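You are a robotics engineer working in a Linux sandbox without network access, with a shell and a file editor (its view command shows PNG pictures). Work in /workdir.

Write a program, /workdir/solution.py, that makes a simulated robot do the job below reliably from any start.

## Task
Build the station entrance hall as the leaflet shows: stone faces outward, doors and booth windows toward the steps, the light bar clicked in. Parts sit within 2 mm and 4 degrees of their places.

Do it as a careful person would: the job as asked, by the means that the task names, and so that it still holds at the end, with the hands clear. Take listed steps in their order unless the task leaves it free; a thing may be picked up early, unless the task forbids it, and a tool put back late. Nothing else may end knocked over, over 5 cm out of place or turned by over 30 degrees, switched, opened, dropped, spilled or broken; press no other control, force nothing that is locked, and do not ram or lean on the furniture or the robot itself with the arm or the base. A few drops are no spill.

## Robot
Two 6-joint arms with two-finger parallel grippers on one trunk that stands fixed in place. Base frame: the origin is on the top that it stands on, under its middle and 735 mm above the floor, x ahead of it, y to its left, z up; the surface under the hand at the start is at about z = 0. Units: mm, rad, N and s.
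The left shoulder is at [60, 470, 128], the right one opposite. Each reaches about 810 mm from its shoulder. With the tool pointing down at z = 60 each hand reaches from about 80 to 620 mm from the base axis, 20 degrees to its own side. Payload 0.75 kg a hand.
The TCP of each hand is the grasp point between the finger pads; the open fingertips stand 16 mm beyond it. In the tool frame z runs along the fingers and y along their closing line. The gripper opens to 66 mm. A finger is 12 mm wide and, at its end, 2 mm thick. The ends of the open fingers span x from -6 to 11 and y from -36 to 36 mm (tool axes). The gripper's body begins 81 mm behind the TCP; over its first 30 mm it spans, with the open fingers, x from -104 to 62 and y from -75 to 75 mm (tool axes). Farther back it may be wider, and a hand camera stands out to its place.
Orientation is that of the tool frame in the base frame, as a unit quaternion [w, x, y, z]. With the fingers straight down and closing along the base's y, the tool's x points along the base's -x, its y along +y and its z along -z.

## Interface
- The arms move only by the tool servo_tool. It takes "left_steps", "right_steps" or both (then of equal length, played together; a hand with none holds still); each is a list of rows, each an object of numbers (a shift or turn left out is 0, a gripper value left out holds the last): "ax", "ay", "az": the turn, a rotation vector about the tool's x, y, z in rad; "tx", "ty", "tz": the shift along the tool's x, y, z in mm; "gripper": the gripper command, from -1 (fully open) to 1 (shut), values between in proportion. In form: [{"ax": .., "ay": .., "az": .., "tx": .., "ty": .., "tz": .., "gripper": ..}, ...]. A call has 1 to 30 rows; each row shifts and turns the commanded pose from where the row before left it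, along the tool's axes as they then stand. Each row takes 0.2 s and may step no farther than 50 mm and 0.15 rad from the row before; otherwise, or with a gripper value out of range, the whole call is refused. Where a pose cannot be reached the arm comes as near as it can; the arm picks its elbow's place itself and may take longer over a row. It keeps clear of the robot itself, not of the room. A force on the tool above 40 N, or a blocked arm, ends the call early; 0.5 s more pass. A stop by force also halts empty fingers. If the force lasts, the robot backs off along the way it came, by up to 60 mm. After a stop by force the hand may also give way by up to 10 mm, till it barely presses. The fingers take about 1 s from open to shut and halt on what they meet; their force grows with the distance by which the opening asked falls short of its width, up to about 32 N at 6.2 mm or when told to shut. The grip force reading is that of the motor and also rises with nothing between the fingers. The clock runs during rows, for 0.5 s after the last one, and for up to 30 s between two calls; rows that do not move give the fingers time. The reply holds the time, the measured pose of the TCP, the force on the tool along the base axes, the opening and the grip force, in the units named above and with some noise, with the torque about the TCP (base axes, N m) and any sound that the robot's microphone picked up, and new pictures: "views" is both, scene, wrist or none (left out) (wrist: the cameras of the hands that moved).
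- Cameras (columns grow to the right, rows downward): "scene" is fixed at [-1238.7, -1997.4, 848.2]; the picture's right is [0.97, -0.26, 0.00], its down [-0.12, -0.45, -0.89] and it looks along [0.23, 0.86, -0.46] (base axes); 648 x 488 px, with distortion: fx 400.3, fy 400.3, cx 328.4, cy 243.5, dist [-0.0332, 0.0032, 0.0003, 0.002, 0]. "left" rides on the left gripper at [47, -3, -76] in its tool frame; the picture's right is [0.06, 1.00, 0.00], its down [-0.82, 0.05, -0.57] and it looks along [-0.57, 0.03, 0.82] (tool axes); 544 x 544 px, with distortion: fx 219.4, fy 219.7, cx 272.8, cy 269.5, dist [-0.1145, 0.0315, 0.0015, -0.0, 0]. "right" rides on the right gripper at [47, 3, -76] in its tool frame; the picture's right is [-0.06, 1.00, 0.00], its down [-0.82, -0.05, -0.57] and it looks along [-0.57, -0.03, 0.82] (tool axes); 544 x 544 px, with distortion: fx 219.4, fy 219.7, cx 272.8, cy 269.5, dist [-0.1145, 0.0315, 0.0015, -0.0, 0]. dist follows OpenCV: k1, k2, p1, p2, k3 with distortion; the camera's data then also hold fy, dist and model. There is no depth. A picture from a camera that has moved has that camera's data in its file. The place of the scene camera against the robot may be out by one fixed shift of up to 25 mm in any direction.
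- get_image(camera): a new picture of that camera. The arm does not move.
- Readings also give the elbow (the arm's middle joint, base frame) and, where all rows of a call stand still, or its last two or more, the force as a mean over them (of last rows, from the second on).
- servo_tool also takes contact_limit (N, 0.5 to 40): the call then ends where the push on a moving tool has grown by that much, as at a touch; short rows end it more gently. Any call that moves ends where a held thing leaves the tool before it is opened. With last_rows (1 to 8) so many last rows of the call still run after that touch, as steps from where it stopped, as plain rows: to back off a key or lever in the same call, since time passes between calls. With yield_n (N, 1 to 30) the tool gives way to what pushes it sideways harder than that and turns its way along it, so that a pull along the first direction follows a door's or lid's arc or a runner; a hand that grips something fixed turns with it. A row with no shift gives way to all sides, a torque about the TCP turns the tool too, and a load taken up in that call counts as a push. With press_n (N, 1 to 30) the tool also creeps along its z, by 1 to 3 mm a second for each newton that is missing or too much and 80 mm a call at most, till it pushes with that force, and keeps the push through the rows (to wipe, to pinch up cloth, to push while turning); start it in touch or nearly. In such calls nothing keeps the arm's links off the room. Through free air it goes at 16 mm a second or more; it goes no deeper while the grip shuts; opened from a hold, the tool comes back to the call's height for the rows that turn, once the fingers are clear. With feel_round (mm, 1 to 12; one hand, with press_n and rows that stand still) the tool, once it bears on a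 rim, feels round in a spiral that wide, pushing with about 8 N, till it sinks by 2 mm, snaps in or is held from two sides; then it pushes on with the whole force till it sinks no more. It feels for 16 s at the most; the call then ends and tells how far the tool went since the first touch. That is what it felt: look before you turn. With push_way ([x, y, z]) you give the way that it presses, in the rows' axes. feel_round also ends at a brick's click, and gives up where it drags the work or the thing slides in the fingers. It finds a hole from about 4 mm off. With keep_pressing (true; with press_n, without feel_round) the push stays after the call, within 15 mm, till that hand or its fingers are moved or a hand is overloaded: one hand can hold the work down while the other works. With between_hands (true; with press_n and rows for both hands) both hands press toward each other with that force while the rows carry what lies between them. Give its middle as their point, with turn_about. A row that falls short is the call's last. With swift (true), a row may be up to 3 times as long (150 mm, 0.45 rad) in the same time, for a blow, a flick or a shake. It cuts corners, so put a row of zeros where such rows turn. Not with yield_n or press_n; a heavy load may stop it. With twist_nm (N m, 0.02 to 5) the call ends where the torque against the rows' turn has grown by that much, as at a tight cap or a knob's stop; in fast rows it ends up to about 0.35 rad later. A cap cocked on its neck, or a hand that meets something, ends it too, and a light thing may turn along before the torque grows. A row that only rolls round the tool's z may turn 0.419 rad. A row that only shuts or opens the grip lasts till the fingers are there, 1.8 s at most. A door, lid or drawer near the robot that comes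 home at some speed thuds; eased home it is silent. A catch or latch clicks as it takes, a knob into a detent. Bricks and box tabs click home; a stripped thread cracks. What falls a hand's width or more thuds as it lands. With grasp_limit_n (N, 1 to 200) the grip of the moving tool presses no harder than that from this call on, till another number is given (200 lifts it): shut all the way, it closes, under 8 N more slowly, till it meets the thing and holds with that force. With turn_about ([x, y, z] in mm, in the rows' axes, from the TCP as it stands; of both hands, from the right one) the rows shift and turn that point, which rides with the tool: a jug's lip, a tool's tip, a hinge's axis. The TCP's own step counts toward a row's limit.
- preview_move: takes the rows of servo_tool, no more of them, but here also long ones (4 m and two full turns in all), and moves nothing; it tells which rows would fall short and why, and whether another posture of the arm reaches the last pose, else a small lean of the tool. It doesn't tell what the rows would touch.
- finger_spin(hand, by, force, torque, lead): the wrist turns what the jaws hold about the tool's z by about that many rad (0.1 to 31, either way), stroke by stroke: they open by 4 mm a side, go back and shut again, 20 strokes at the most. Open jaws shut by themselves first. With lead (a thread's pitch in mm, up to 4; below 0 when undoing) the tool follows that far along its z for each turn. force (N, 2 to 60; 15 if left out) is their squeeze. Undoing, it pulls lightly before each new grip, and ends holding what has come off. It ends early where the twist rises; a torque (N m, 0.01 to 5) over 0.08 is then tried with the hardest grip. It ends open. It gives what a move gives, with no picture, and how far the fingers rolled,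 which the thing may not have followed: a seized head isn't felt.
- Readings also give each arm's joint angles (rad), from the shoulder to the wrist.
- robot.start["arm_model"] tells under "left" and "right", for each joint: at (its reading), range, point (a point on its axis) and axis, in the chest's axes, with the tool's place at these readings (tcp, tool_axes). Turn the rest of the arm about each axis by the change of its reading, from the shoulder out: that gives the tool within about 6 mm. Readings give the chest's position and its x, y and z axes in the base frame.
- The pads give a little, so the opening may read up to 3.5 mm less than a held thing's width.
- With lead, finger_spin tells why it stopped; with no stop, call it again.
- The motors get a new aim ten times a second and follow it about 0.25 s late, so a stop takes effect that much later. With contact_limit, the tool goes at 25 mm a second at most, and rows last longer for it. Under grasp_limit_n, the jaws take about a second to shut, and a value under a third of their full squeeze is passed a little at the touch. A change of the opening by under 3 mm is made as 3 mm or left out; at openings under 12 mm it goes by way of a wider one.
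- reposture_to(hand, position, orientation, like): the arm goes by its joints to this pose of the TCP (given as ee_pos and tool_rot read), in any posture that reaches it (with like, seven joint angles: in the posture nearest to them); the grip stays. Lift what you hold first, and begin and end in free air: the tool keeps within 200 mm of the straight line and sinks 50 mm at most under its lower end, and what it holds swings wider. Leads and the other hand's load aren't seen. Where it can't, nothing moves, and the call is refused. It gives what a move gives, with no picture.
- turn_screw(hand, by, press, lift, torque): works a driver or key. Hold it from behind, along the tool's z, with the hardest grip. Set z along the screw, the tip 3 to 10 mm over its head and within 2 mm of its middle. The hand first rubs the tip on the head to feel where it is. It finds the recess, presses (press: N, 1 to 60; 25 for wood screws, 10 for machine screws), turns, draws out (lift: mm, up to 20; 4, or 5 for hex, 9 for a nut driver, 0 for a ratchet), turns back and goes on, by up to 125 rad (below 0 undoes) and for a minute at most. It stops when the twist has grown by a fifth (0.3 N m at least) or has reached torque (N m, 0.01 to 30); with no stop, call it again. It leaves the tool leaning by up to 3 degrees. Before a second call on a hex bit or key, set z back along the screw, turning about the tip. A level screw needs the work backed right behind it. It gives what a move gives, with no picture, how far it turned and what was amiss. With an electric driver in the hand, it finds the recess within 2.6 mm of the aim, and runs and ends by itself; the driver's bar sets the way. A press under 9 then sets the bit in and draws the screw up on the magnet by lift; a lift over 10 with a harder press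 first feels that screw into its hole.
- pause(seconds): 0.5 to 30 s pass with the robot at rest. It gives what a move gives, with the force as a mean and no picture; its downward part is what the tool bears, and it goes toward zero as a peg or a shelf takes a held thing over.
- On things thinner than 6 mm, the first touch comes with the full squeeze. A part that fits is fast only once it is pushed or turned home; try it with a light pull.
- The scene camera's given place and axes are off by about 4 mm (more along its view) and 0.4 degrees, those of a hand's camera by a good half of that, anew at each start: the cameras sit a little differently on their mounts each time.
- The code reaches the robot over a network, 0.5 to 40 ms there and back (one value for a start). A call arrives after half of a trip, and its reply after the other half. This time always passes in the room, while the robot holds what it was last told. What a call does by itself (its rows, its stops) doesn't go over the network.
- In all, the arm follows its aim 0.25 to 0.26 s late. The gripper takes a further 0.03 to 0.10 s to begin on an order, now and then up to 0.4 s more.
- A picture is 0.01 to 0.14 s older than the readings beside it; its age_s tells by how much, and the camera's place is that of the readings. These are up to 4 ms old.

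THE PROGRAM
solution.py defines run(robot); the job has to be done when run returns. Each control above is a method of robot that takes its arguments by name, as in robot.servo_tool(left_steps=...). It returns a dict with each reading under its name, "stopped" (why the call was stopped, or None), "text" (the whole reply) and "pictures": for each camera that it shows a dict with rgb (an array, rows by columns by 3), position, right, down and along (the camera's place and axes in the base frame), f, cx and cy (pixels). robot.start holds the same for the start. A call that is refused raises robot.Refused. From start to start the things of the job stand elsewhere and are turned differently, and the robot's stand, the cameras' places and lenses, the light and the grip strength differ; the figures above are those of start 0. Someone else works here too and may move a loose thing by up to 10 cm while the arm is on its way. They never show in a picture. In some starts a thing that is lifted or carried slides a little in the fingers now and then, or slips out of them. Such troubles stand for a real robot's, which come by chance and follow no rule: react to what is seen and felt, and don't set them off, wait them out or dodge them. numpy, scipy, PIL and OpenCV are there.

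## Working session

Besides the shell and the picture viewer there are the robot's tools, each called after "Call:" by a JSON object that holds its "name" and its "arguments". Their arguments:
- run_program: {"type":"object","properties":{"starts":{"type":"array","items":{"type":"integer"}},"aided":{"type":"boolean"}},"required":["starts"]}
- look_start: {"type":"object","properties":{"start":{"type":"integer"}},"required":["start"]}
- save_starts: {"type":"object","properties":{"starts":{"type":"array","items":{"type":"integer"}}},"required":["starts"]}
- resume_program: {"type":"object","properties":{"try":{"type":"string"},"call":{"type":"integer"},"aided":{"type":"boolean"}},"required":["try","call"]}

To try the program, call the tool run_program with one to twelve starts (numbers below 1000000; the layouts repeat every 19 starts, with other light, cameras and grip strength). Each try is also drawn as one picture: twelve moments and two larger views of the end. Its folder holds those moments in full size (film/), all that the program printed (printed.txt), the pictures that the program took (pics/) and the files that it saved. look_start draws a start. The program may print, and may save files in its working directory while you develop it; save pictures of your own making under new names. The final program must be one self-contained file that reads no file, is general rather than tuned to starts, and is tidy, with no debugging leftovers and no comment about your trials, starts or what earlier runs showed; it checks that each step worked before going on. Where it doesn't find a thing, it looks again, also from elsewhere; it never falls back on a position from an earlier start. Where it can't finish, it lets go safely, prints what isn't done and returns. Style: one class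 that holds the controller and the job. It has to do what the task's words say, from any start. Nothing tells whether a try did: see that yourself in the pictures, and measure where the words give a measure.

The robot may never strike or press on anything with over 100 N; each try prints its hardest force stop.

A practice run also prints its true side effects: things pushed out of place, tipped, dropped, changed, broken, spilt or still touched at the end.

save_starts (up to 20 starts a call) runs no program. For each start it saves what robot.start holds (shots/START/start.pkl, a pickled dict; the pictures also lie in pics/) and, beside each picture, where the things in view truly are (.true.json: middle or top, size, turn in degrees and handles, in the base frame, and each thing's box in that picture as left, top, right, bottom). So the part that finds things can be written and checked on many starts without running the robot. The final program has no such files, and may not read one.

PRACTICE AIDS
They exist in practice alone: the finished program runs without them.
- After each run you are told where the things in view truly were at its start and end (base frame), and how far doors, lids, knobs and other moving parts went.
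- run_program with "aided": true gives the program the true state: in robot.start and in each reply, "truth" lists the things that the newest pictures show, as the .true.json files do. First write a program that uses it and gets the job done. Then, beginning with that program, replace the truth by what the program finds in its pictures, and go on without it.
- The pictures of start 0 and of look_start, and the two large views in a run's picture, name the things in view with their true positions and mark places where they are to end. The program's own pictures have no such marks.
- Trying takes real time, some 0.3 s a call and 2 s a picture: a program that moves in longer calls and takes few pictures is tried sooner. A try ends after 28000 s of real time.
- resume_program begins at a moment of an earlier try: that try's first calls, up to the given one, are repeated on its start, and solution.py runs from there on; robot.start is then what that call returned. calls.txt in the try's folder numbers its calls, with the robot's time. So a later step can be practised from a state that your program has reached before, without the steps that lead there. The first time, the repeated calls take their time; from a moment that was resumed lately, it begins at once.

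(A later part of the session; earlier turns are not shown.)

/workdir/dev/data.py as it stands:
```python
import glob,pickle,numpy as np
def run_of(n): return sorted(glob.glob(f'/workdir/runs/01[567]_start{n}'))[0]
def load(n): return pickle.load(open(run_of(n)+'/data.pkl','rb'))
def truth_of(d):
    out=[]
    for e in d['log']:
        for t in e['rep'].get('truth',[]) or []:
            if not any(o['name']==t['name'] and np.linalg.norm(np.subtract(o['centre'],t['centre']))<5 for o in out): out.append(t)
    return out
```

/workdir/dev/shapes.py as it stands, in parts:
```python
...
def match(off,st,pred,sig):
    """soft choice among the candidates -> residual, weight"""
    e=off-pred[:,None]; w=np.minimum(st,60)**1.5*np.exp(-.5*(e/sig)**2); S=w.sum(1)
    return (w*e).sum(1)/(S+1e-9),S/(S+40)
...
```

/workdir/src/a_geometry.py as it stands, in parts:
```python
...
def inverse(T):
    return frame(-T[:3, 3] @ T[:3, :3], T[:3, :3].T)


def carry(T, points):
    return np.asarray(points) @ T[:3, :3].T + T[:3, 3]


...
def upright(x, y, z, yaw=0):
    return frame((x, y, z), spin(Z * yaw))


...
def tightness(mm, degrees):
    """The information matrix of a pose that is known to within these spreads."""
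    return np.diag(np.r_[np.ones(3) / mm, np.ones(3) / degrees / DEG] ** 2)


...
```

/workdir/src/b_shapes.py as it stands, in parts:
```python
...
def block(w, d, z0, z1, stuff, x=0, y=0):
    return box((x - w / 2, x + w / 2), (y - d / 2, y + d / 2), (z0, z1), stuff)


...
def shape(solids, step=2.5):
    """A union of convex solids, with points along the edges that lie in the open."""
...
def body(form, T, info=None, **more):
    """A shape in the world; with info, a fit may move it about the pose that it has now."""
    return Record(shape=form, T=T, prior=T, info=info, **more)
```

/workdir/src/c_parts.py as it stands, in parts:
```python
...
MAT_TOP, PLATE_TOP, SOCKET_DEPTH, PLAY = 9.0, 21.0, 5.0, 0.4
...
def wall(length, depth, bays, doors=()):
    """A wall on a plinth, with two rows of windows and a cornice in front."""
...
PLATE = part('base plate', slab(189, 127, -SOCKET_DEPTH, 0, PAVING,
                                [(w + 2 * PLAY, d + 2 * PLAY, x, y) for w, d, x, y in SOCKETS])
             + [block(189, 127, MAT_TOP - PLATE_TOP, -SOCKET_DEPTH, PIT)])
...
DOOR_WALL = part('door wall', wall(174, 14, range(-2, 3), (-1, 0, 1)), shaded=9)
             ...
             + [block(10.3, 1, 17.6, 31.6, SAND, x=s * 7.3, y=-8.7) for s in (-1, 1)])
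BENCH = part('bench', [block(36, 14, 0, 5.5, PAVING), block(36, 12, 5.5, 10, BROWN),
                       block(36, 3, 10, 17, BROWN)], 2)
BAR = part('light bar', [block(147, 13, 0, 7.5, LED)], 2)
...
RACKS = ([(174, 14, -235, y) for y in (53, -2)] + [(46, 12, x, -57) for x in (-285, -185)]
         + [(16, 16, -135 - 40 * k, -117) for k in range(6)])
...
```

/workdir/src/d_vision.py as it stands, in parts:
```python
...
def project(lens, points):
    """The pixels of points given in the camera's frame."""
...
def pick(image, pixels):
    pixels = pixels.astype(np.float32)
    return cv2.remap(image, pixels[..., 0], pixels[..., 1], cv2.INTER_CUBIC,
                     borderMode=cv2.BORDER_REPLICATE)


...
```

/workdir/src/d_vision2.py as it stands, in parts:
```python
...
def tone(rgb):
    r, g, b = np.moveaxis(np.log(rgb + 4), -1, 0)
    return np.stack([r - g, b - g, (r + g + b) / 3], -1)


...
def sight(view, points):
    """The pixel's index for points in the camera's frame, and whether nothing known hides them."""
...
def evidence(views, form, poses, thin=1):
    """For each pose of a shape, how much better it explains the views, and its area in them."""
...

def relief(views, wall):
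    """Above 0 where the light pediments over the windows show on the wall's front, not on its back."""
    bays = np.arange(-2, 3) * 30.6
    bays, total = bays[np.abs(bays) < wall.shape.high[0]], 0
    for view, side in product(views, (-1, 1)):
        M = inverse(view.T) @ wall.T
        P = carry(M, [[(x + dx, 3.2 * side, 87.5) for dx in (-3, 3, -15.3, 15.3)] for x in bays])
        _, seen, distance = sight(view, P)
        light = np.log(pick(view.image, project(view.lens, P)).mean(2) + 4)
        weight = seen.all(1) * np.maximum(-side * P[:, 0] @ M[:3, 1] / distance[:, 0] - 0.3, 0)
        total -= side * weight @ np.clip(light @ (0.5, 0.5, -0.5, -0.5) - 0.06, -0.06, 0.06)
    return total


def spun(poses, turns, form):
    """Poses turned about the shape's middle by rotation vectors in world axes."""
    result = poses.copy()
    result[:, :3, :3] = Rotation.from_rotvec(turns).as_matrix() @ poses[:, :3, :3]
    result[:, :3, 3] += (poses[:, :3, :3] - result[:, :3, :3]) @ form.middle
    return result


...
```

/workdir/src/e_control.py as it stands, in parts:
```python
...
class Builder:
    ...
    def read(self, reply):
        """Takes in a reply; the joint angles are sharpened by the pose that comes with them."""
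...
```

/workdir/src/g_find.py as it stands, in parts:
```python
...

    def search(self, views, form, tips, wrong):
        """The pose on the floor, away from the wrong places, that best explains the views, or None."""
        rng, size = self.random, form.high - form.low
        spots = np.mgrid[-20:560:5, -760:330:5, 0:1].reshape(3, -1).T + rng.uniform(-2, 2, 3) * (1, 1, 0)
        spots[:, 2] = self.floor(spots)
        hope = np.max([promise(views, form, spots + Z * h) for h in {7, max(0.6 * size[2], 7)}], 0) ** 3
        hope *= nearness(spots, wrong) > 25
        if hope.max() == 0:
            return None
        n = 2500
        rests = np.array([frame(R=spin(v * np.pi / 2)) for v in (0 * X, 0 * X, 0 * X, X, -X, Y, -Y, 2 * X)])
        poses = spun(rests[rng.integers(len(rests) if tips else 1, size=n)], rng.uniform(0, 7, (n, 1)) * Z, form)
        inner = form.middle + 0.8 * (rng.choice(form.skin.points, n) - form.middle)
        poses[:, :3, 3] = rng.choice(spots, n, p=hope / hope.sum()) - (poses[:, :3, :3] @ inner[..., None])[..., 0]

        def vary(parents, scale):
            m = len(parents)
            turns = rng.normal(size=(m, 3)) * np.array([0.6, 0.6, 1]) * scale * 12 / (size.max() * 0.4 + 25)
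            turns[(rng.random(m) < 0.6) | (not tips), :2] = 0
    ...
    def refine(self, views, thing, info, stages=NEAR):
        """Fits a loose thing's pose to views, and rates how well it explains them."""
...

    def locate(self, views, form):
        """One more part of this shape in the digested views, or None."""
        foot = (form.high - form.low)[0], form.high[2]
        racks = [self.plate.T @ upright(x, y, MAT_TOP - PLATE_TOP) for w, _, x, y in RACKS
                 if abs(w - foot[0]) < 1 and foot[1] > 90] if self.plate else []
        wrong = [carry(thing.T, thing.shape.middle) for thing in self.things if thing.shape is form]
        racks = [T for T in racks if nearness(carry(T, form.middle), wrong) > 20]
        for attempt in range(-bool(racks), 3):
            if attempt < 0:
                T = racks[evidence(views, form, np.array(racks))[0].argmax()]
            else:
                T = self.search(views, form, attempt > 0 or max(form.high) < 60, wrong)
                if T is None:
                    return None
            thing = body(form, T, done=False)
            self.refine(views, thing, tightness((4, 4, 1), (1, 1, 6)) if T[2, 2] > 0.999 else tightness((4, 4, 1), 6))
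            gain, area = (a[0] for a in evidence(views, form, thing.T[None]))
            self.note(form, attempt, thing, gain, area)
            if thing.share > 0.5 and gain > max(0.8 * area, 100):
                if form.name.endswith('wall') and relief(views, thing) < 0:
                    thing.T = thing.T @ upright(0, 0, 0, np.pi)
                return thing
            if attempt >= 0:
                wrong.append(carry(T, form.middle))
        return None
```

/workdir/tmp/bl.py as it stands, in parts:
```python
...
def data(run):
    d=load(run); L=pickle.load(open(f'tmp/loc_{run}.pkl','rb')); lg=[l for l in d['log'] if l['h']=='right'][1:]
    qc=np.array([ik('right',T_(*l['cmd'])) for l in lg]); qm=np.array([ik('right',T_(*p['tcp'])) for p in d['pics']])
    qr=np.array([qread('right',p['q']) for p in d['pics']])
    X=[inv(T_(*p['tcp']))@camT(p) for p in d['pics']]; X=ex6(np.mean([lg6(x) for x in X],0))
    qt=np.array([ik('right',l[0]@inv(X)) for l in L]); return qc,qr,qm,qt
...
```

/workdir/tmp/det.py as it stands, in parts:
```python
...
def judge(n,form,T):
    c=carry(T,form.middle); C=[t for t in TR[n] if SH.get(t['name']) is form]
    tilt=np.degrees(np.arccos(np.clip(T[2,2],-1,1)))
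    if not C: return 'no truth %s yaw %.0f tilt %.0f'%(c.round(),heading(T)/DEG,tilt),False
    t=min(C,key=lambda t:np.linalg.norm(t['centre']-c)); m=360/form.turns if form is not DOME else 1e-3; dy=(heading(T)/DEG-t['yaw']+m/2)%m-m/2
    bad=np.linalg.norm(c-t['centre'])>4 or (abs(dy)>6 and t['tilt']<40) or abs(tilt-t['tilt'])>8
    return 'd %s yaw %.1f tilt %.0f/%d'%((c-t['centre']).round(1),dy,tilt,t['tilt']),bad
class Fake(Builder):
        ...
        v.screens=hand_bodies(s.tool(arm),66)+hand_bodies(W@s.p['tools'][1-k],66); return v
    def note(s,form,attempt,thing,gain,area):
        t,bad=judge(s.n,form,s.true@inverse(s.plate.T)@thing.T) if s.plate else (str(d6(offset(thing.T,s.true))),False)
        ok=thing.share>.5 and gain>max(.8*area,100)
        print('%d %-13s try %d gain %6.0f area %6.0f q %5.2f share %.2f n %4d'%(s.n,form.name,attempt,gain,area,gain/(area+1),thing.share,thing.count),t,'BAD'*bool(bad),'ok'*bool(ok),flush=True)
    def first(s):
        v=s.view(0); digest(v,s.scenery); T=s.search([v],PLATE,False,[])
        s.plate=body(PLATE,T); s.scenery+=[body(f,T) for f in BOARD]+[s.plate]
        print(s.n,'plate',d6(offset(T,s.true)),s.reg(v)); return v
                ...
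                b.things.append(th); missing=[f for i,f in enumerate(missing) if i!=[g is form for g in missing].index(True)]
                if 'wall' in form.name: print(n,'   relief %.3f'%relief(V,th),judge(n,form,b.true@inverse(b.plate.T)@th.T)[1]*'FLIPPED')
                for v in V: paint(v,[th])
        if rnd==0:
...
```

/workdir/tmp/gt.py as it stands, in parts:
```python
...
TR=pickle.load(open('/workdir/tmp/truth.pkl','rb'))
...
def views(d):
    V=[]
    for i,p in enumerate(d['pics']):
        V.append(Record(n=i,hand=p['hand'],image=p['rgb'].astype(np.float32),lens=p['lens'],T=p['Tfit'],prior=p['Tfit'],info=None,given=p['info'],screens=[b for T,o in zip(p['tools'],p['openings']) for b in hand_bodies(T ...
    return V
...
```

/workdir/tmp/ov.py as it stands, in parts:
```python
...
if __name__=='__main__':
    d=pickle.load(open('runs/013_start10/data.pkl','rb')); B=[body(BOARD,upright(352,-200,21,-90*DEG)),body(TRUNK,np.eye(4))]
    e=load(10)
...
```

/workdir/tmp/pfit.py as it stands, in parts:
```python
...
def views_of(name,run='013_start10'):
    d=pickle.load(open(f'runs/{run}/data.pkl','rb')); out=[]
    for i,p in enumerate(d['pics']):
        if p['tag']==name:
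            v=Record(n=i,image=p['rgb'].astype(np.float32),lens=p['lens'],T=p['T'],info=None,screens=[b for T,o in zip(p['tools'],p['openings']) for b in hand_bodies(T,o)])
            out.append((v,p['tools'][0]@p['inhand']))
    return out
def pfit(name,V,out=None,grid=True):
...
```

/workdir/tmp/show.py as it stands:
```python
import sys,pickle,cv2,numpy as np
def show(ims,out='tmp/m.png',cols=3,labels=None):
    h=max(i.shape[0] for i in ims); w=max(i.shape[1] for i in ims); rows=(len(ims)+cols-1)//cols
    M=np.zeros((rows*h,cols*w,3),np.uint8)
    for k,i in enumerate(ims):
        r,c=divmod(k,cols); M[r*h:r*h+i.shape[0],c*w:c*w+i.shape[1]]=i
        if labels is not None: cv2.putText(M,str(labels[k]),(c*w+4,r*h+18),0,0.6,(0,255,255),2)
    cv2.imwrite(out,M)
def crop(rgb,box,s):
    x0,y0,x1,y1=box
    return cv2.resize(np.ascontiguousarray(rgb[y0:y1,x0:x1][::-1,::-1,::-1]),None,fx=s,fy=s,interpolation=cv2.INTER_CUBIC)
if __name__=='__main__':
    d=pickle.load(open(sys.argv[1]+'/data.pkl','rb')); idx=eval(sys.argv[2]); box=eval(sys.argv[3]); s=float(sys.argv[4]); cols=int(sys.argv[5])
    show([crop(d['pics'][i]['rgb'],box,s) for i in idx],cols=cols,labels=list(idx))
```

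```bash
cd /workdir; python3 - <<'E'
p='src/c_parts.py'; s=open(p).read()
s=s.replace('''[block(36, 14, 0, 5.5, PAVING), block(36, 12, 5.5, 10, BROWN),
                       block(36, 3, 10, 17, BROWN)], 2)''','''[block(36, 14, 0, 6, PAVING), block(36, 13, 6, 9.5, BROWN),
                       block(36, 3, 9.5, 17, BROWN)], 2)''')
open(p,'w').write(s)
p='src/d_vision2.py'; s=open(p).read()
a=s.index("def relief("); b=s.index("def spun(")
s=s[:a]+'''def marks(views, wall):
    """Two votes on a wall: that its front is the face with the light pediments, and that it has red doors."""
    bays = np.arange(-2, 3) * 30.6
    bays, votes = bays[np.abs(bays) < wall.shape.high[0]], np.zeros(2)
    spots = ((-3, 87.5), (3, 87.5), (-15.3, 87.5), (15.3, 87.5), (-4, 29), (4, 29))
    for view, side in product(views, (-1, 1)):
        M = inverse(view.T) @ wall.T
        P = carry(M, [[(x + dx, 3.2 * side, z) for dx, z in spots] for x in bays])
        _, seen, distance = sight(view, P)
        red, _, light = tone(np.maximum(pick(view.image, project(view.lens, P)), 0)).T
        weight = np.maximum(-side * P[:, 0] @ M[:3, 1] / distance[:, 0] - 0.3, 0)
        relief = light[:2].mean(0) - light[2:4].mean(0)
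        votes += (-side * (weight * seen[:, :4].all(1)) @ np.clip(relief / 0.06 - 1, -1, 1),
                  (weight * seen[:, 4:].all(1) * (np.abs(bays) < 40)) @ np.clip(red[4:].mean(0) / 0.2 - 1, -1, 1))
    return votes


'''+s[b:]
open(p,'w').write(s)
p='src/g_find.py'; s=open(p).read()
a=s.index("    def locate(")
s=s[:a]+'''    def locate(self, views, form):
        """One more part of this shape in the digested views, or None."""
        wrong = [carry(thing.T, thing.shape.middle) for thing in self.things if thing.shape is form]
        racks = [self.plate.T @ upright(x, y, MAT_TOP - PLATE_TOP) for w, _, x, y in RACKS
                 if abs(2 * form.high[0] - w) < 1 and form.high[2] > 90]
        racks.sort(key=lambda T: -evidence(views, form, T[None])[0][0])
        for T in racks[:2] + [None] * 3:
            T = self.search(views, form, wrong) if T is None else T
            if T is None:
                return None
            thing = body(form, T, done=False)
            self.refine(views, thing, tightness((4, 4, 1), (1, 1, 6) if T[2, 2] > 0.999 else 6))
            (gain,), (area,) = evidence(views, form, thing.T[None])
            front, doors = marks(views, thing) if 'wall' in form.name else (0, 0)
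            self.note(form, len(wrong), thing, gain, area, front, doors)
            if thing.share > 0.35 and gain > max(area, 300) and (doors > 0) == (form is DOOR_WALL):
                thing.T = thing.T @ upright(0, 0, 0, np.pi * (front < 0))
                return thing
            wrong.append(carry(T, form.middle))
        return None
'''
s=s.replace("def search(self, views, form, tips, wrong):","def search(self, views, form, wrong):")
s=s.replace("        n = 2500\n","        n, tips = 2500, form is not PLATE\n")
open(p,'w').write(s)
p='tmp/det.py'; s=open(p).read()
s=s.replace("def note(s,form,attempt,thing,gain,area):","def note(s,form,attempt,thing,gain,area,front,doors):").replace("ok=thing.share>.5 and gain>max(.8*area,100)","ok=thing.share>.35 and gain>max(area,300) and (doors>0)==(form is DOOR_WALL)")
s=s.replace("t,'BAD'*bool(bad)","t,'marks %.1f %.1f'%(front,doors)*('wall' in form.name),'BAD'*bool(bad)").replace("PLATE,False,[]","PLATE,[]")
s=s.replace("                if 'wall' in form.name: print(n,'   relief %.3f'%relief(V,th),judge(n,form,b.true@inverse(b.plate.T)@th.T)[1]*'FLIPPED')\n","")
open(p,'w').write(s)
E
cat > tmp/dall.sh <<'E'
export OMP_NUM_THREADS=1
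python3 tmp/det.py 0 2 4 6 8 10 12 14 16 18 > tmp/dA.txt 2>&1 & python3 tmp/det.py 1 3 5 7 9 11 13 15 17 > tmp/dB.txt 2>&1; wait; cat tmp/dA.txt tmp/dB.txt > tmp/d.txt
E
time bash tmp/dall.sh; grep -E "plate|missing|Error" tmp/d.txt | cut -c1-150; echo; grep -E "BAD ok" tmp/d.txt | cut -c1-150 | head -40
```

```text
0 plate [  61.68 -259.08    0.     -0.     -0.   -179.71] 0:NO0.27(252)
0 missing ['roof', 'ceiling frame', 'door wall', 'window wall', 'side wall', 'side wall', 'column', 'column', 'column', 'column', 'column', 'column', 
2 plate [ 7.01  1.77  0.    0.    0.   -2.81] 0:0.85(21)
2 missing [] 33s
4 plate [ 110.43 -249.82    0.     -0.     -0.   -173.88] 0:NO0.24(277)
4 missing ['ceiling frame', 'door wall', 'window wall', 'side wall', 'side wall', 'column', 'column', 'column', 'column', 'column', 'column', 'light b
6 plate [-20.29   0.03   0.     0.     0.     2.27] 0:0.89(11)
6 missing [] 32s
8 plate [ 1.3  18.73  0.    0.    0.   -1.01] 0:0.88(13)
8 missing [] 33s
10 plate [ 8.27 -9.44  0.    0.    0.   -2.23] 0:0.88(8)
10 missing [] 34s
12 plate [14.8   2.06  0.    0.    0.   -2.05] 0:0.88(13)
12 missing [] 35s
14 plate [20.87 -2.81  0.    0.    0.   -1.11] 0:0.88(24)
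14 missing [] 33s
16 plate [ 16.75 -11.52   0.     0.     0.    -0.12] 0:0.89(21)
16 missing [] 33s
18 plate [  6.59 -12.06   0.     0.     0.     1.73] 0:0.89(13)
18 missing [] 34s
1 plate [16.05  1.11  0.    0.    0.    4.53] 0:0.89(15)
1 missing [] 35s
3 plate [ 7.25 -0.78  0.    0.    0.    2.43] 0:NO0.90(10)
3 missing ['dome'] 38s
5 plate [-12.71   0.77   0.     0.     0.    -1.2 ] 0:0.89(9)
5 missing [] 36s
7 plate [  70.75 -403.83    0.     -0.     -0.    -90.8 ] 0:NO0.23(303)
7 missing ['door wall', 'window wall', 'side wall', 'side wall', 'column', 'column', 'column', 'column', 'column', 'column', 'light bar', 'turret', 'b
9 plate [-7.97  7.89  0.    0.    0.    0.5 ] 0:0.88(12)
9 missing [] 33s
11 plate [  45.38 -238.76    0.      0.      0.    179.53] 0:NO0.36(224)
11 missing ['ceiling frame', 'door wall', 'window wall', 'side wall', 'side wall', 'column', 'column', 'column', 'column', 'column', 'column', 'turret
13 plate [17.4  -7.37  0.    0.    0.   -4.61] 0:0.89(21)
13 missing [] 35s
15 plate [-12.17  22.36   0.     0.     0.    -2.83] 0:0.89(18)
15 missing [] 34s
17 plate [-0.75  4.99  0.    0.    0.    1.45] 0:0.88(13)
17 missing ['booth'] 33s

2 light bar     try 0 gain  32349 area   8357 q  3.87 share 0.75 n 1643 d [0.9 0.  2.2] yaw -0.1 tilt 23/0  BAD ok
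2 booth         try 0 gain   2425 area    929 q  2.61 share 0.74 n  158 d [-3.1  0.9 -1.7] yaw -179.5 tilt 4/0  BAD ok
4 roof          try 0 gain 229027 area 118761 q  1.93 share 0.40 n 3841 d [14.  -8.9 16.5] yaw -3.9 tilt 9/0  BAD ok
4 booth         try 0 gain   9481 area   4960 q  1.91 share 0.37 n  624 d [ 305.  -445.1   -0.5] yaw -20.7 tilt 0/0  BAD ok
12 turret        try 1 gain    837 area    568 q  1.47 share 0.74 n  339 d [ 0.6  4.3 -0.1] yaw 0.3 tilt 0/0  BAD ok
18 booth         try 0 gain   3384 area   1430 q  2.37 share 0.77 n  294 d [-2.5  0.5  0. ] yaw 178.7 tilt 0/0  BAD ok
3 light bar     try 0 gain  27899 area   7212 q  3.87 share 0.80 n 1402 d [ 0.9 -0.2  2.7] yaw -0.4 tilt 156/0  BAD ok
5 light bar     try 0 gain  30712 area   8421 q  3.65 share 0.81 n 1618 d [1.4 0.  0.7] yaw -0.2 tilt 18/0  BAD ok
7 roof          try 0 gain  69134 area  41863 q  1.65 share 0.40 n 2285 d [-226.   246.5    5.7] yaw 89.1 tilt 7/0  BAD ok
7 ceiling frame try 0 gain  60383 area  22961 q  2.63 share 0.41 n 4841 d [  1.8 149.3   8.3] yaw 88.1 tilt 5/0  BAD ok
11 roof          try 0 gain 217326 area 122726 q  1.77 share 0.38 n 4182 d [-6.6 10.6  9. ] yaw -2.4 tilt 4/0  BAD ok
11 light bar     try 0 gain  23482 area   6810 q  3.45 share 0.35 n 1309 d [-206.1 -284.8    9. ] yaw 4.6 tilt 147/0  BAD ok
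11 booth         try 2 gain   8171 area   5512 q  1.48 share 0.41 n  635 d [ 322.7 -328.4    9.2] yaw 144.9 tilt 4/0  BAD ok
11 bench         try 2 gain   6518 area   3779 q  1.72 share 0.39 n  785 d [ 440.8 -172.2   11. ] yaw 21.5 tilt 165/0  BAD ok
17 light bar     try 0 gain  32135 area   8458 q  3.80 share 0.78 n 1675 d [1.3 0.  1.1] yaw -0.2 tilt 20/0  BAD ok
17 turret        try 0 gain   2293 area   1071 q  2.14 share 0.44 n  249 d [  78.2 -135.3    2.8] yaw -14.9 tilt 20/0  BAD ok
real	9m11.457s
user	16m15.294s
sys	0m2.352s
```

```bash
cd /workdir; grep -E "^(17|3) (turret|booth|dome|left)" tmp/d.txt | cut -c1-150; echo; python3 - <<'E'
import re,collections,numpy as np
R=collections.defaultdict(list)
for l in open('tmp/d.txt'):
    m=re.match(r'(\d+) (.*?) +try \d+ gain +(-?\d+) area +(\d+) q +(\S+) share (\S+) n +(\d+)(.*)',l)
    if m and int(m[1]) not in(0,4,7,11): R[m[2],'BAD' in l].append((float(m[5]),float(m[6]),float(m[4])))
for k,v in sorted(R.items()):
    v=np.array(v); print(k,len(v),'q',np.percentile(v[:,0],[0,10,50,100]).round(1),'share',np.percentile(v[:,1],[0,10,50,100]).round(2),'area',np.percentile(v[:,2],[0,50]).round())
M=np.array([[float(x) for x in re.search(r'marks (\S+) (\S+)',l).groups()]+[('door wall' in l)+2*('side' in l)] for l in open('tmp/d.txt') if 'marks' in l and 'BAD' not in l and int(l.split()[0]) not in(0,4,7,11)])
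for k in range(3): print(k,M[M[:,2]==k].min(0),M[M[:,2]==k].max(0))
E
grep " left " tmp/d.txt | grep -vE "^(0|4|7|11) " | cut -c1-130
```

```text
3 turret        try 0 gain   7770 area   5997 q  1.30 share 0.34 n 1308 d [91.7 31.3 20.6] yaw 3.2 tilt 12/87  BAD 
3 turret        try 1 gain   6406 area   4133 q  1.55 share 0.60 n  848 d [-2.  -0.2  0.1] yaw 7.1 tilt 85/87   ok
3 booth         try 0 gain  15496 area   5341 q  2.90 share 0.72 n  976 d [-0.7  0.3 -0.4] yaw 0.1 tilt 0/0   ok
3 dome          try 0 gain   3603 area   1015 q  3.55 share 0.23 n  133 d [ 3.1 -0.8  7. ] yaw 0.0 tilt 12/105  BAD 
3 dome          try 1 gain   1149 area    306 q  3.74 share 0.07 n  115 d [ 183.8 -392.6    4.9] yaw 0.0 tilt 157/105  BAD 
3 dome          try 2 gain   1071 area    307 q  3.48 share 0.09 n  112 d [ 169.4 -395.6    5.8] yaw 0.0 tilt 178/105  BAD 
3 left 14:0.64(6) 15:0.80(5) 16:0.73(1) 17:0.80(6) 18:0.76(4) 19:0.75(6) 20:0.75(11) 30s
3 dome          try 0 gain   3983 area   1169 q  3.41 share 0.34 n  315 d [5.6 2.3 6.2] yaw -0.0 tilt 30/105  BAD 
3 dome          try 1 gain   1119 area    307 q  3.63 share 0.18 n  219 d [ 182.7 -393.3    6.6] yaw -0.0 tilt 160/105  BAD 
3 dome          try 2 gain   1026 area    309 q  3.31 share 0.23 n  228 d [ 170.8 -395.1    8. ] yaw 0.0 tilt 175/105  BAD 
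17 turret        try 0 gain   2293 area   1071 q  2.14 share 0.44 n  249 d [  78.2 -135.3    2.8] yaw -14.9 tilt 20/0  BAD ok
17 booth         try 0 gain   1983 area    906 q  2.19 share 0.17 n  354 d [-141.2 -783.6   -7.9] yaw -138.0 tilt 180/0  BAD 
17 booth         try 1 gain   2048 area    826 q  2.48 share 0.27 n  407 d [-126.5 -812.2   -9.2] yaw 57.6 tilt 68/0  BAD 
17 booth         try 2 gain   1897 area    865 q  2.19 share 0.17 n  371 d [-121.9 -783.9   -8.4] yaw -137.0 tilt 176/0  BAD 
17 dome          try 0 gain   4270 area   1647 q  2.59 share 0.63 n  239 d [-0.9 -0.6 -1. ] yaw 0.0 tilt 0/0   ok
17 left 14:0.59(19) 15:0.82(5) 16:0.58(13) 17:NO0.12(13) 18:NO0.12(22) 19:NO0.12(42) 20:NO0.25(38) 26s
17 booth         try 0 gain   2781 area   1704 q  1.63 share 0.27 n  366 d [-64.  120.3  -1.7] yaw -158.5 tilt 19/0  BAD 
17 booth         try 1 gain   1891 area    905 q  2.09 share 0.21 n  605 d [-139.2 -780.8   -5.7] yaw -118.6 tilt 171/0  BAD 
17 booth         try 2 gain   1947 area    825 q  2.36 share 0.27 n  576 d [-121.2 -812.8   -9.2] yaw 8.1 tilt 70/0  BAD 

('bench', False) 31 q [0.4 1.4 1.9 2.9] share [0.42 0.49 0.62 0.77] area [ 176. 1453.]
('bench', True) 5 q [-0.4 -0.3  1.4  3.3] share [0.   0.   0.3  0.69] area [21. 50.]
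('booth', False) 12 q [1.4 1.5 2.3 2.9] share [0.6  0.71 0.8  0.84] area [1902. 3148.]
('booth', True) 12 q [1.6 1.9 2.3 2.6] share [0.08 0.11 0.2  0.77] area [800. 906.]
('ceiling frame', False) 15 q [4.  4.2 4.4 4.4] share [0.7  0.74 0.83 0.86] area [23733. 30463.]
('column', False) 90 q [1.1 1.2 2.3 2.6] share [0.47 0.51 0.61 0.71] area [1030. 2799.]
('dome', False) 14 q [2.  2.4 2.6 3.9] share [0.47 0.5  0.61 0.75] area [1086. 1642.]
('dome', True) 6 q [3.3 3.4 3.5 3.7] share [0.07 0.08 0.2  0.34] area [306. 308.]
('door wall', False) 15 q [2.4 2.5 2.6 2.8] share [0.63 0.64 0.71 0.76] area [23449. 25497.]
('door wall', True) 13 q [2.4 2.6 2.6 2.7] share [0.59 0.6  0.7  0.75] area [25322. 27598.]
('light bar', False) 11 q [1.2 2.4 3.3 3.9] share [0.75 0.78 0.86 0.89] area [2016. 8463.]
('light bar', True) 5 q [1.8 2.6 3.8 3.9] share [0.24 0.44 0.78 0.81] area [3307. 8357.]
('roof', False) 15 q [3.2 3.3 3.4 3.4] share [0.65 0.71 0.79 0.86] area [23183. 38158.]
('side wall', False) 30 q [1.1 1.1 2.  2.7] share [0.61 0.63 0.7  0.78] area [3861. 6620.]
('turret', False) 14 q [1.  1.3 2.6 3.6] share [0.55 0.61 0.74 0.79] area [ 276. 2854.]
('turret', True) 9 q [0.6 0.7 0.8 2.1] share [0.28 0.29 0.36 0.74] area [ 235. 1071.]
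('window wall', False) 15 q [2.5 2.6 2.7 2.7] share [0.64 0.66 0.76 0.8 ] area [21634. 23802.]
0 [ 2.  -1.3  0. ] [ 3.5 -0.3  0. ]
1 [1.4 0.  1. ] [2.4 0.8 1. ]
2 [ 0.  -0.9  2. ] [ 0.5 -0.2  2. ]
2 left 14:0.76(6) 15:0.80(5) 16:0.79(1) 17:0.80(4) 18:0.77(2) 19:0.71(5) 20:0.77(7) 26s
6 left 14:0.62(13) 15:0.82(5) 16:0.78(1) 17:0.56(6) 18:0.77(2) 19:0.78(9) 20:0.74(9) 26s
8 left 14:0.71(18) 15:0.80(4) 16:0.57(10) 17:0.73(4) 18:0.72(3) 19:0.69(6) 20:0.72(9) 26s
10 left 14:0.80(7) 15:0.83(5) 16:0.81(1) 17:0.84(6) 18:0.80(4) 19:0.79(5) 20:0.79(11) 28s
12 left 14:0.65(8) 15:0.80(4) 16:0.77(1) 17:0.78(3) 18:0.74(2) 19:0.71(5) 20:0.69(8) 28s
14 left 14:0.81(7) 15:0.81(5) 16:0.79(1) 17:0.81(4) 18:0.78(3) 19:0.72(2) 20:0.74(4) 26s
16 left 14:0.80(5) 15:0.82(5) 16:0.81(0) 17:0.82(2) 18:0.79(2) 19:0.77(6) 20:0.77(10) 26s
18 left 14:0.79(6) 15:0.80(5) 16:0.76(1) 17:0.80(2) 18:0.76(1) 19:0.71(8) 20:0.71(5) 28s
1 left 14:0.78(5) 15:0.74(5) 16:0.70(1) 17:0.76(4) 18:0.73(2) 19:NO0.31(5) 20:0.67(6) 28s
3 left 14:0.64(6) 15:0.80(5) 16:0.73(1) 17:0.80(6) 18:0.76(4) 19:0.75(6) 20:0.75(11) 30s
5 left 14:0.55(20) 15:0.62(13) 16:0.62(8) 17:NO0.41(14) 18:0.58(5) 19:NO0.22(29) 20:0.70(8) 29s
9 left 14:0.74(6) 15:0.85(5) 16:0.82(0) 17:0.83(7) 18:0.80(5) 19:0.78(5) 20:0.78(11) 26s
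13 left 14:0.75(7) 15:0.80(5) 16:0.76(1) 17:0.79(3) 18:0.75(4) 19:0.71(2) 20:0.73(4) 27s
15 left 14:NO0.38(14) 15:0.74(5) 16:0.71(4) 17:0.72(11) 18:0.70(11) 19:0.63(6) 20:0.68(7) 28s
17 left 14:0.59(19) 15:0.82(5) 16:0.58(13) 17:NO0.12(13) 18:NO0.12(22) 19:NO0.12(42) 20:NO0.25(38) 26s
```

```bash
cd /workdir; python3 - <<'E'
import sys,pickle; sys.path[:0]=['dev','tmp']
from lab import *
from show import show
d=pickle.load(open('runs/013_start10/data.pkl','rb')); ims=[]
def ortho(p,T,xr,yr,z,s):
    g=np.stack(np.meshgrid(np.arange(*xr,1/s),np.arange(*yr,1/s)[::-1]),-1)
    W=carry(T,np.concatenate([g,np.full(g.shape[:2]+(1,),z)],-1))
    im=pick(p['rgb'].astype(np.float32),project(p['lens'],carry(inverse(p['T']),W))).clip(0,255).astype(np.uint8)[:,:,::-1].copy()
    for x in range(int(np.ceil(xr[0]/10))*10,xr[1],10): cv2.putText(im,str(x),(int((x-xr[0])*s)-8,22),0,.35,(0,0,255),1); im[:8,int((x-xr[0])*s)]=(0,0,255)
    for y in range(int(np.ceil(yr[0]/10))*10+10,yr[1],10): cv2.putText(im,str(y),(10,int((yr[1]-y)*s)+3),0,.35,(0,0,255),1); im[int((yr[1]-y)*s),:8]=(0,0,255)
    return im
i,T=pickle.load(open('tmp/p_bar.pkl','rb'))[0]; a=ortho(d['pics'][i],T,(-80,80),(-12,12),7.5,9)
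F=pickle.load(open('tmp/p_frame.pkl','rb')); row=[]
for i,T in F:
    p=d['pics'][i]
    for sx in(-1,1):
        c=carry(inverse(p['T'])@T,(sx*68,19,8)); u=project(p['lens'],c); h=int(22*219/c[2])
        if c[2]<210 and min(u)>10 and u[0]<534 and u[1]<400:
            im=cv2.getRectSubPix(np.ascontiguousarray(p['rgb'][:,:,::-1]),(2*h,2*h),tuple(map(float,u))); row.append(cv2.resize(np.ascontiguousarray((255*(im[::-1,::-1]/255)**.8).astype(np.uint8)),(360,360),interpolation=cv2.INTER_CUBIC))
row=(row+[row[0]*0]*8)[:8]
cv2.imwrite('tmp/m.png',np.vstack([a,np.hstack(row[:4]),np.hstack(row[4:])]))
E
```

```text
(no output)
```

View /workdir/tmp/m.png

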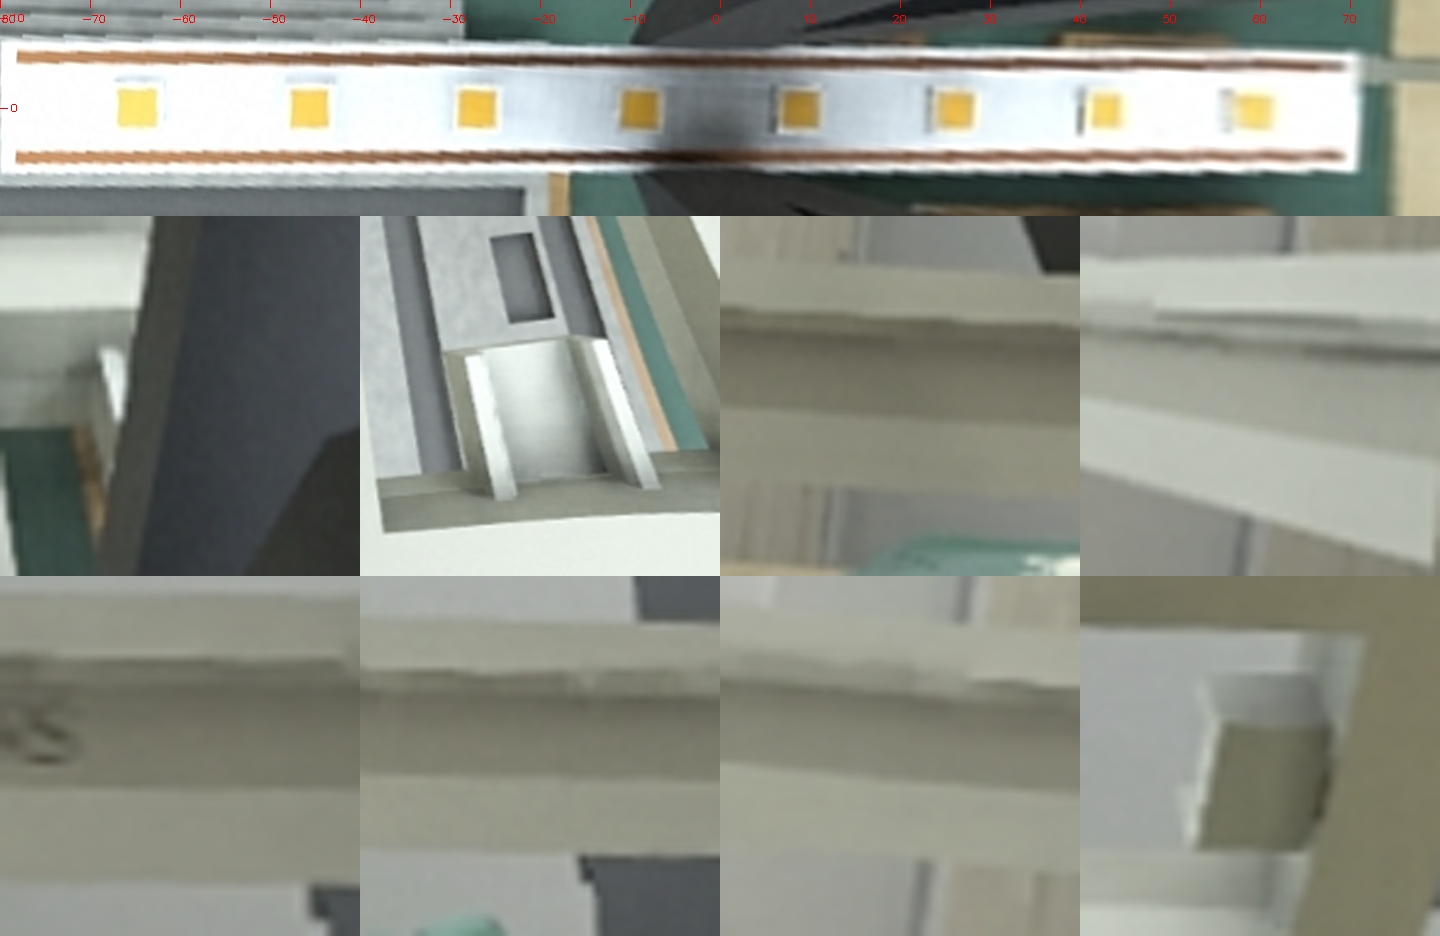

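```bash
cd /workdir; cat > tmp/cfit.py <<'E'
import sys,pickle; sys.path[:0]=['dev','tmp']
from gt import *
import pfit as pf
from show import show
F=pf.F
def m_bar(p): return [block(p.L,p.D,.3,p.H,LED)]+[block(p.w,p.w,5,p.H+p.up,ORANGE,x=(k-3.5)*p.dx) for k in range(8)]
def m_frame(p):
    S=pf.m_frame(p)[:-6]
    for s in(-1,1):
        xs=(s*p.cx,s*(p.xo+1)); S+=[box(xs,(p.cy-p.wo/2,p.cy+p.wo/2),(p.f0,p.f1),CREAM)]+[box(xs,(p.cy+t*p.wi/2,p.cy+t*p.wo/2),(p.f0,p.jaw),WHITE) for t in(-1,1)]
    return S
pf.M['bar']=(m_bar,dict(L=(147,.5),D=13,H=(7.5,.3),w=4,up=(.4,.2),dx=17.3))
pf.M['frame']=(m_frame,dict(pf.M['frame'][1],Li=180,Di=118,L=F(181),D=F(120),deck=17.3,xo=73.7,y0=-38,y1=-22,y2=-6,y3=44,c0=F(17),cx=61,cy=18.5,wo=18,wi=13,f0=(2,3),f1=(5,3),jaw=(12,3)))
def gather(name,far,pts):
    C=[]
    for n in range(19):
        d=load(n); V=views(d)
        for t in TR[n]:
            if t['name']==name and not t['tilt']:
                T=upright(*t['centre'][:2],t['foot_top_z'][0],t['yaw']*DEG)
                for i in range(1,14):
                    P=carry(inverse(V[i].T)@T,pts); u=project(V[i].lens,P)
                    if (P[:,2]>0).all() and (u>20).all() and (u<(524,230)).all(): C.append((P[:,2].max(),V[i],T))
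    C.sort(key=lambda c:c[0]); return [(v,T) for _,v,T in C[:far]]
V,a=pf.pfit('bar',gather('light bar',14,[(-70,0,0),(70,0,0)]),grid=False)
W=gather('ceiling frame',14,[(-70,19,0),(70,19,0)]); d=pickle.load(open('runs/013_start10/data.pkl','rb')); own=dict(pickle.load(open('tmp/p_frame.pkl','rb')))
W+=[(v,own[v.n]) for v,_ in pf.views_of('frame')[:1]]
V,b=pf.pfit('frame',W,grid=False)
show([cv2.resize(i,None,fx=1.5,fy=1.5)[:500,:520] for i in a[:2]+b[:3]+b[-1:]],cols=3)
E
python3 tmp/cfit.py | cut -c1-330
```

```text
bar L=151.1 D=13.5 H=0.6 w=3.7 up=-0.0 dx=17.5 | shares [0.82 0.83 0.78 0.78 0.83 0.81 0.83 0.79 0.83 0.83 0.89 0.82 0.72 0.79]
frame L2=186.6 D2=125.0 H=21.0 c0=20.9 Li=180.9 Di=118.7 L=181.0 D=121.3 deck=16.7 xo=74.1 y0=-38.0 y1=-21.8 y2=-5.9 y3=44.1 hole=5.0? dx=32.1 hy=-48.3? cx=60.1 cy=19.1 wo=19.5 wi=15.5 f0=6.1 f1=6.1 jaw=10.9 | shares [0.83 0.78 0.88 0.83 0.88 0.86 0.89 0.88 0.87 0.87 0.89 0.86 0.88 0.86 0.6 ]
```

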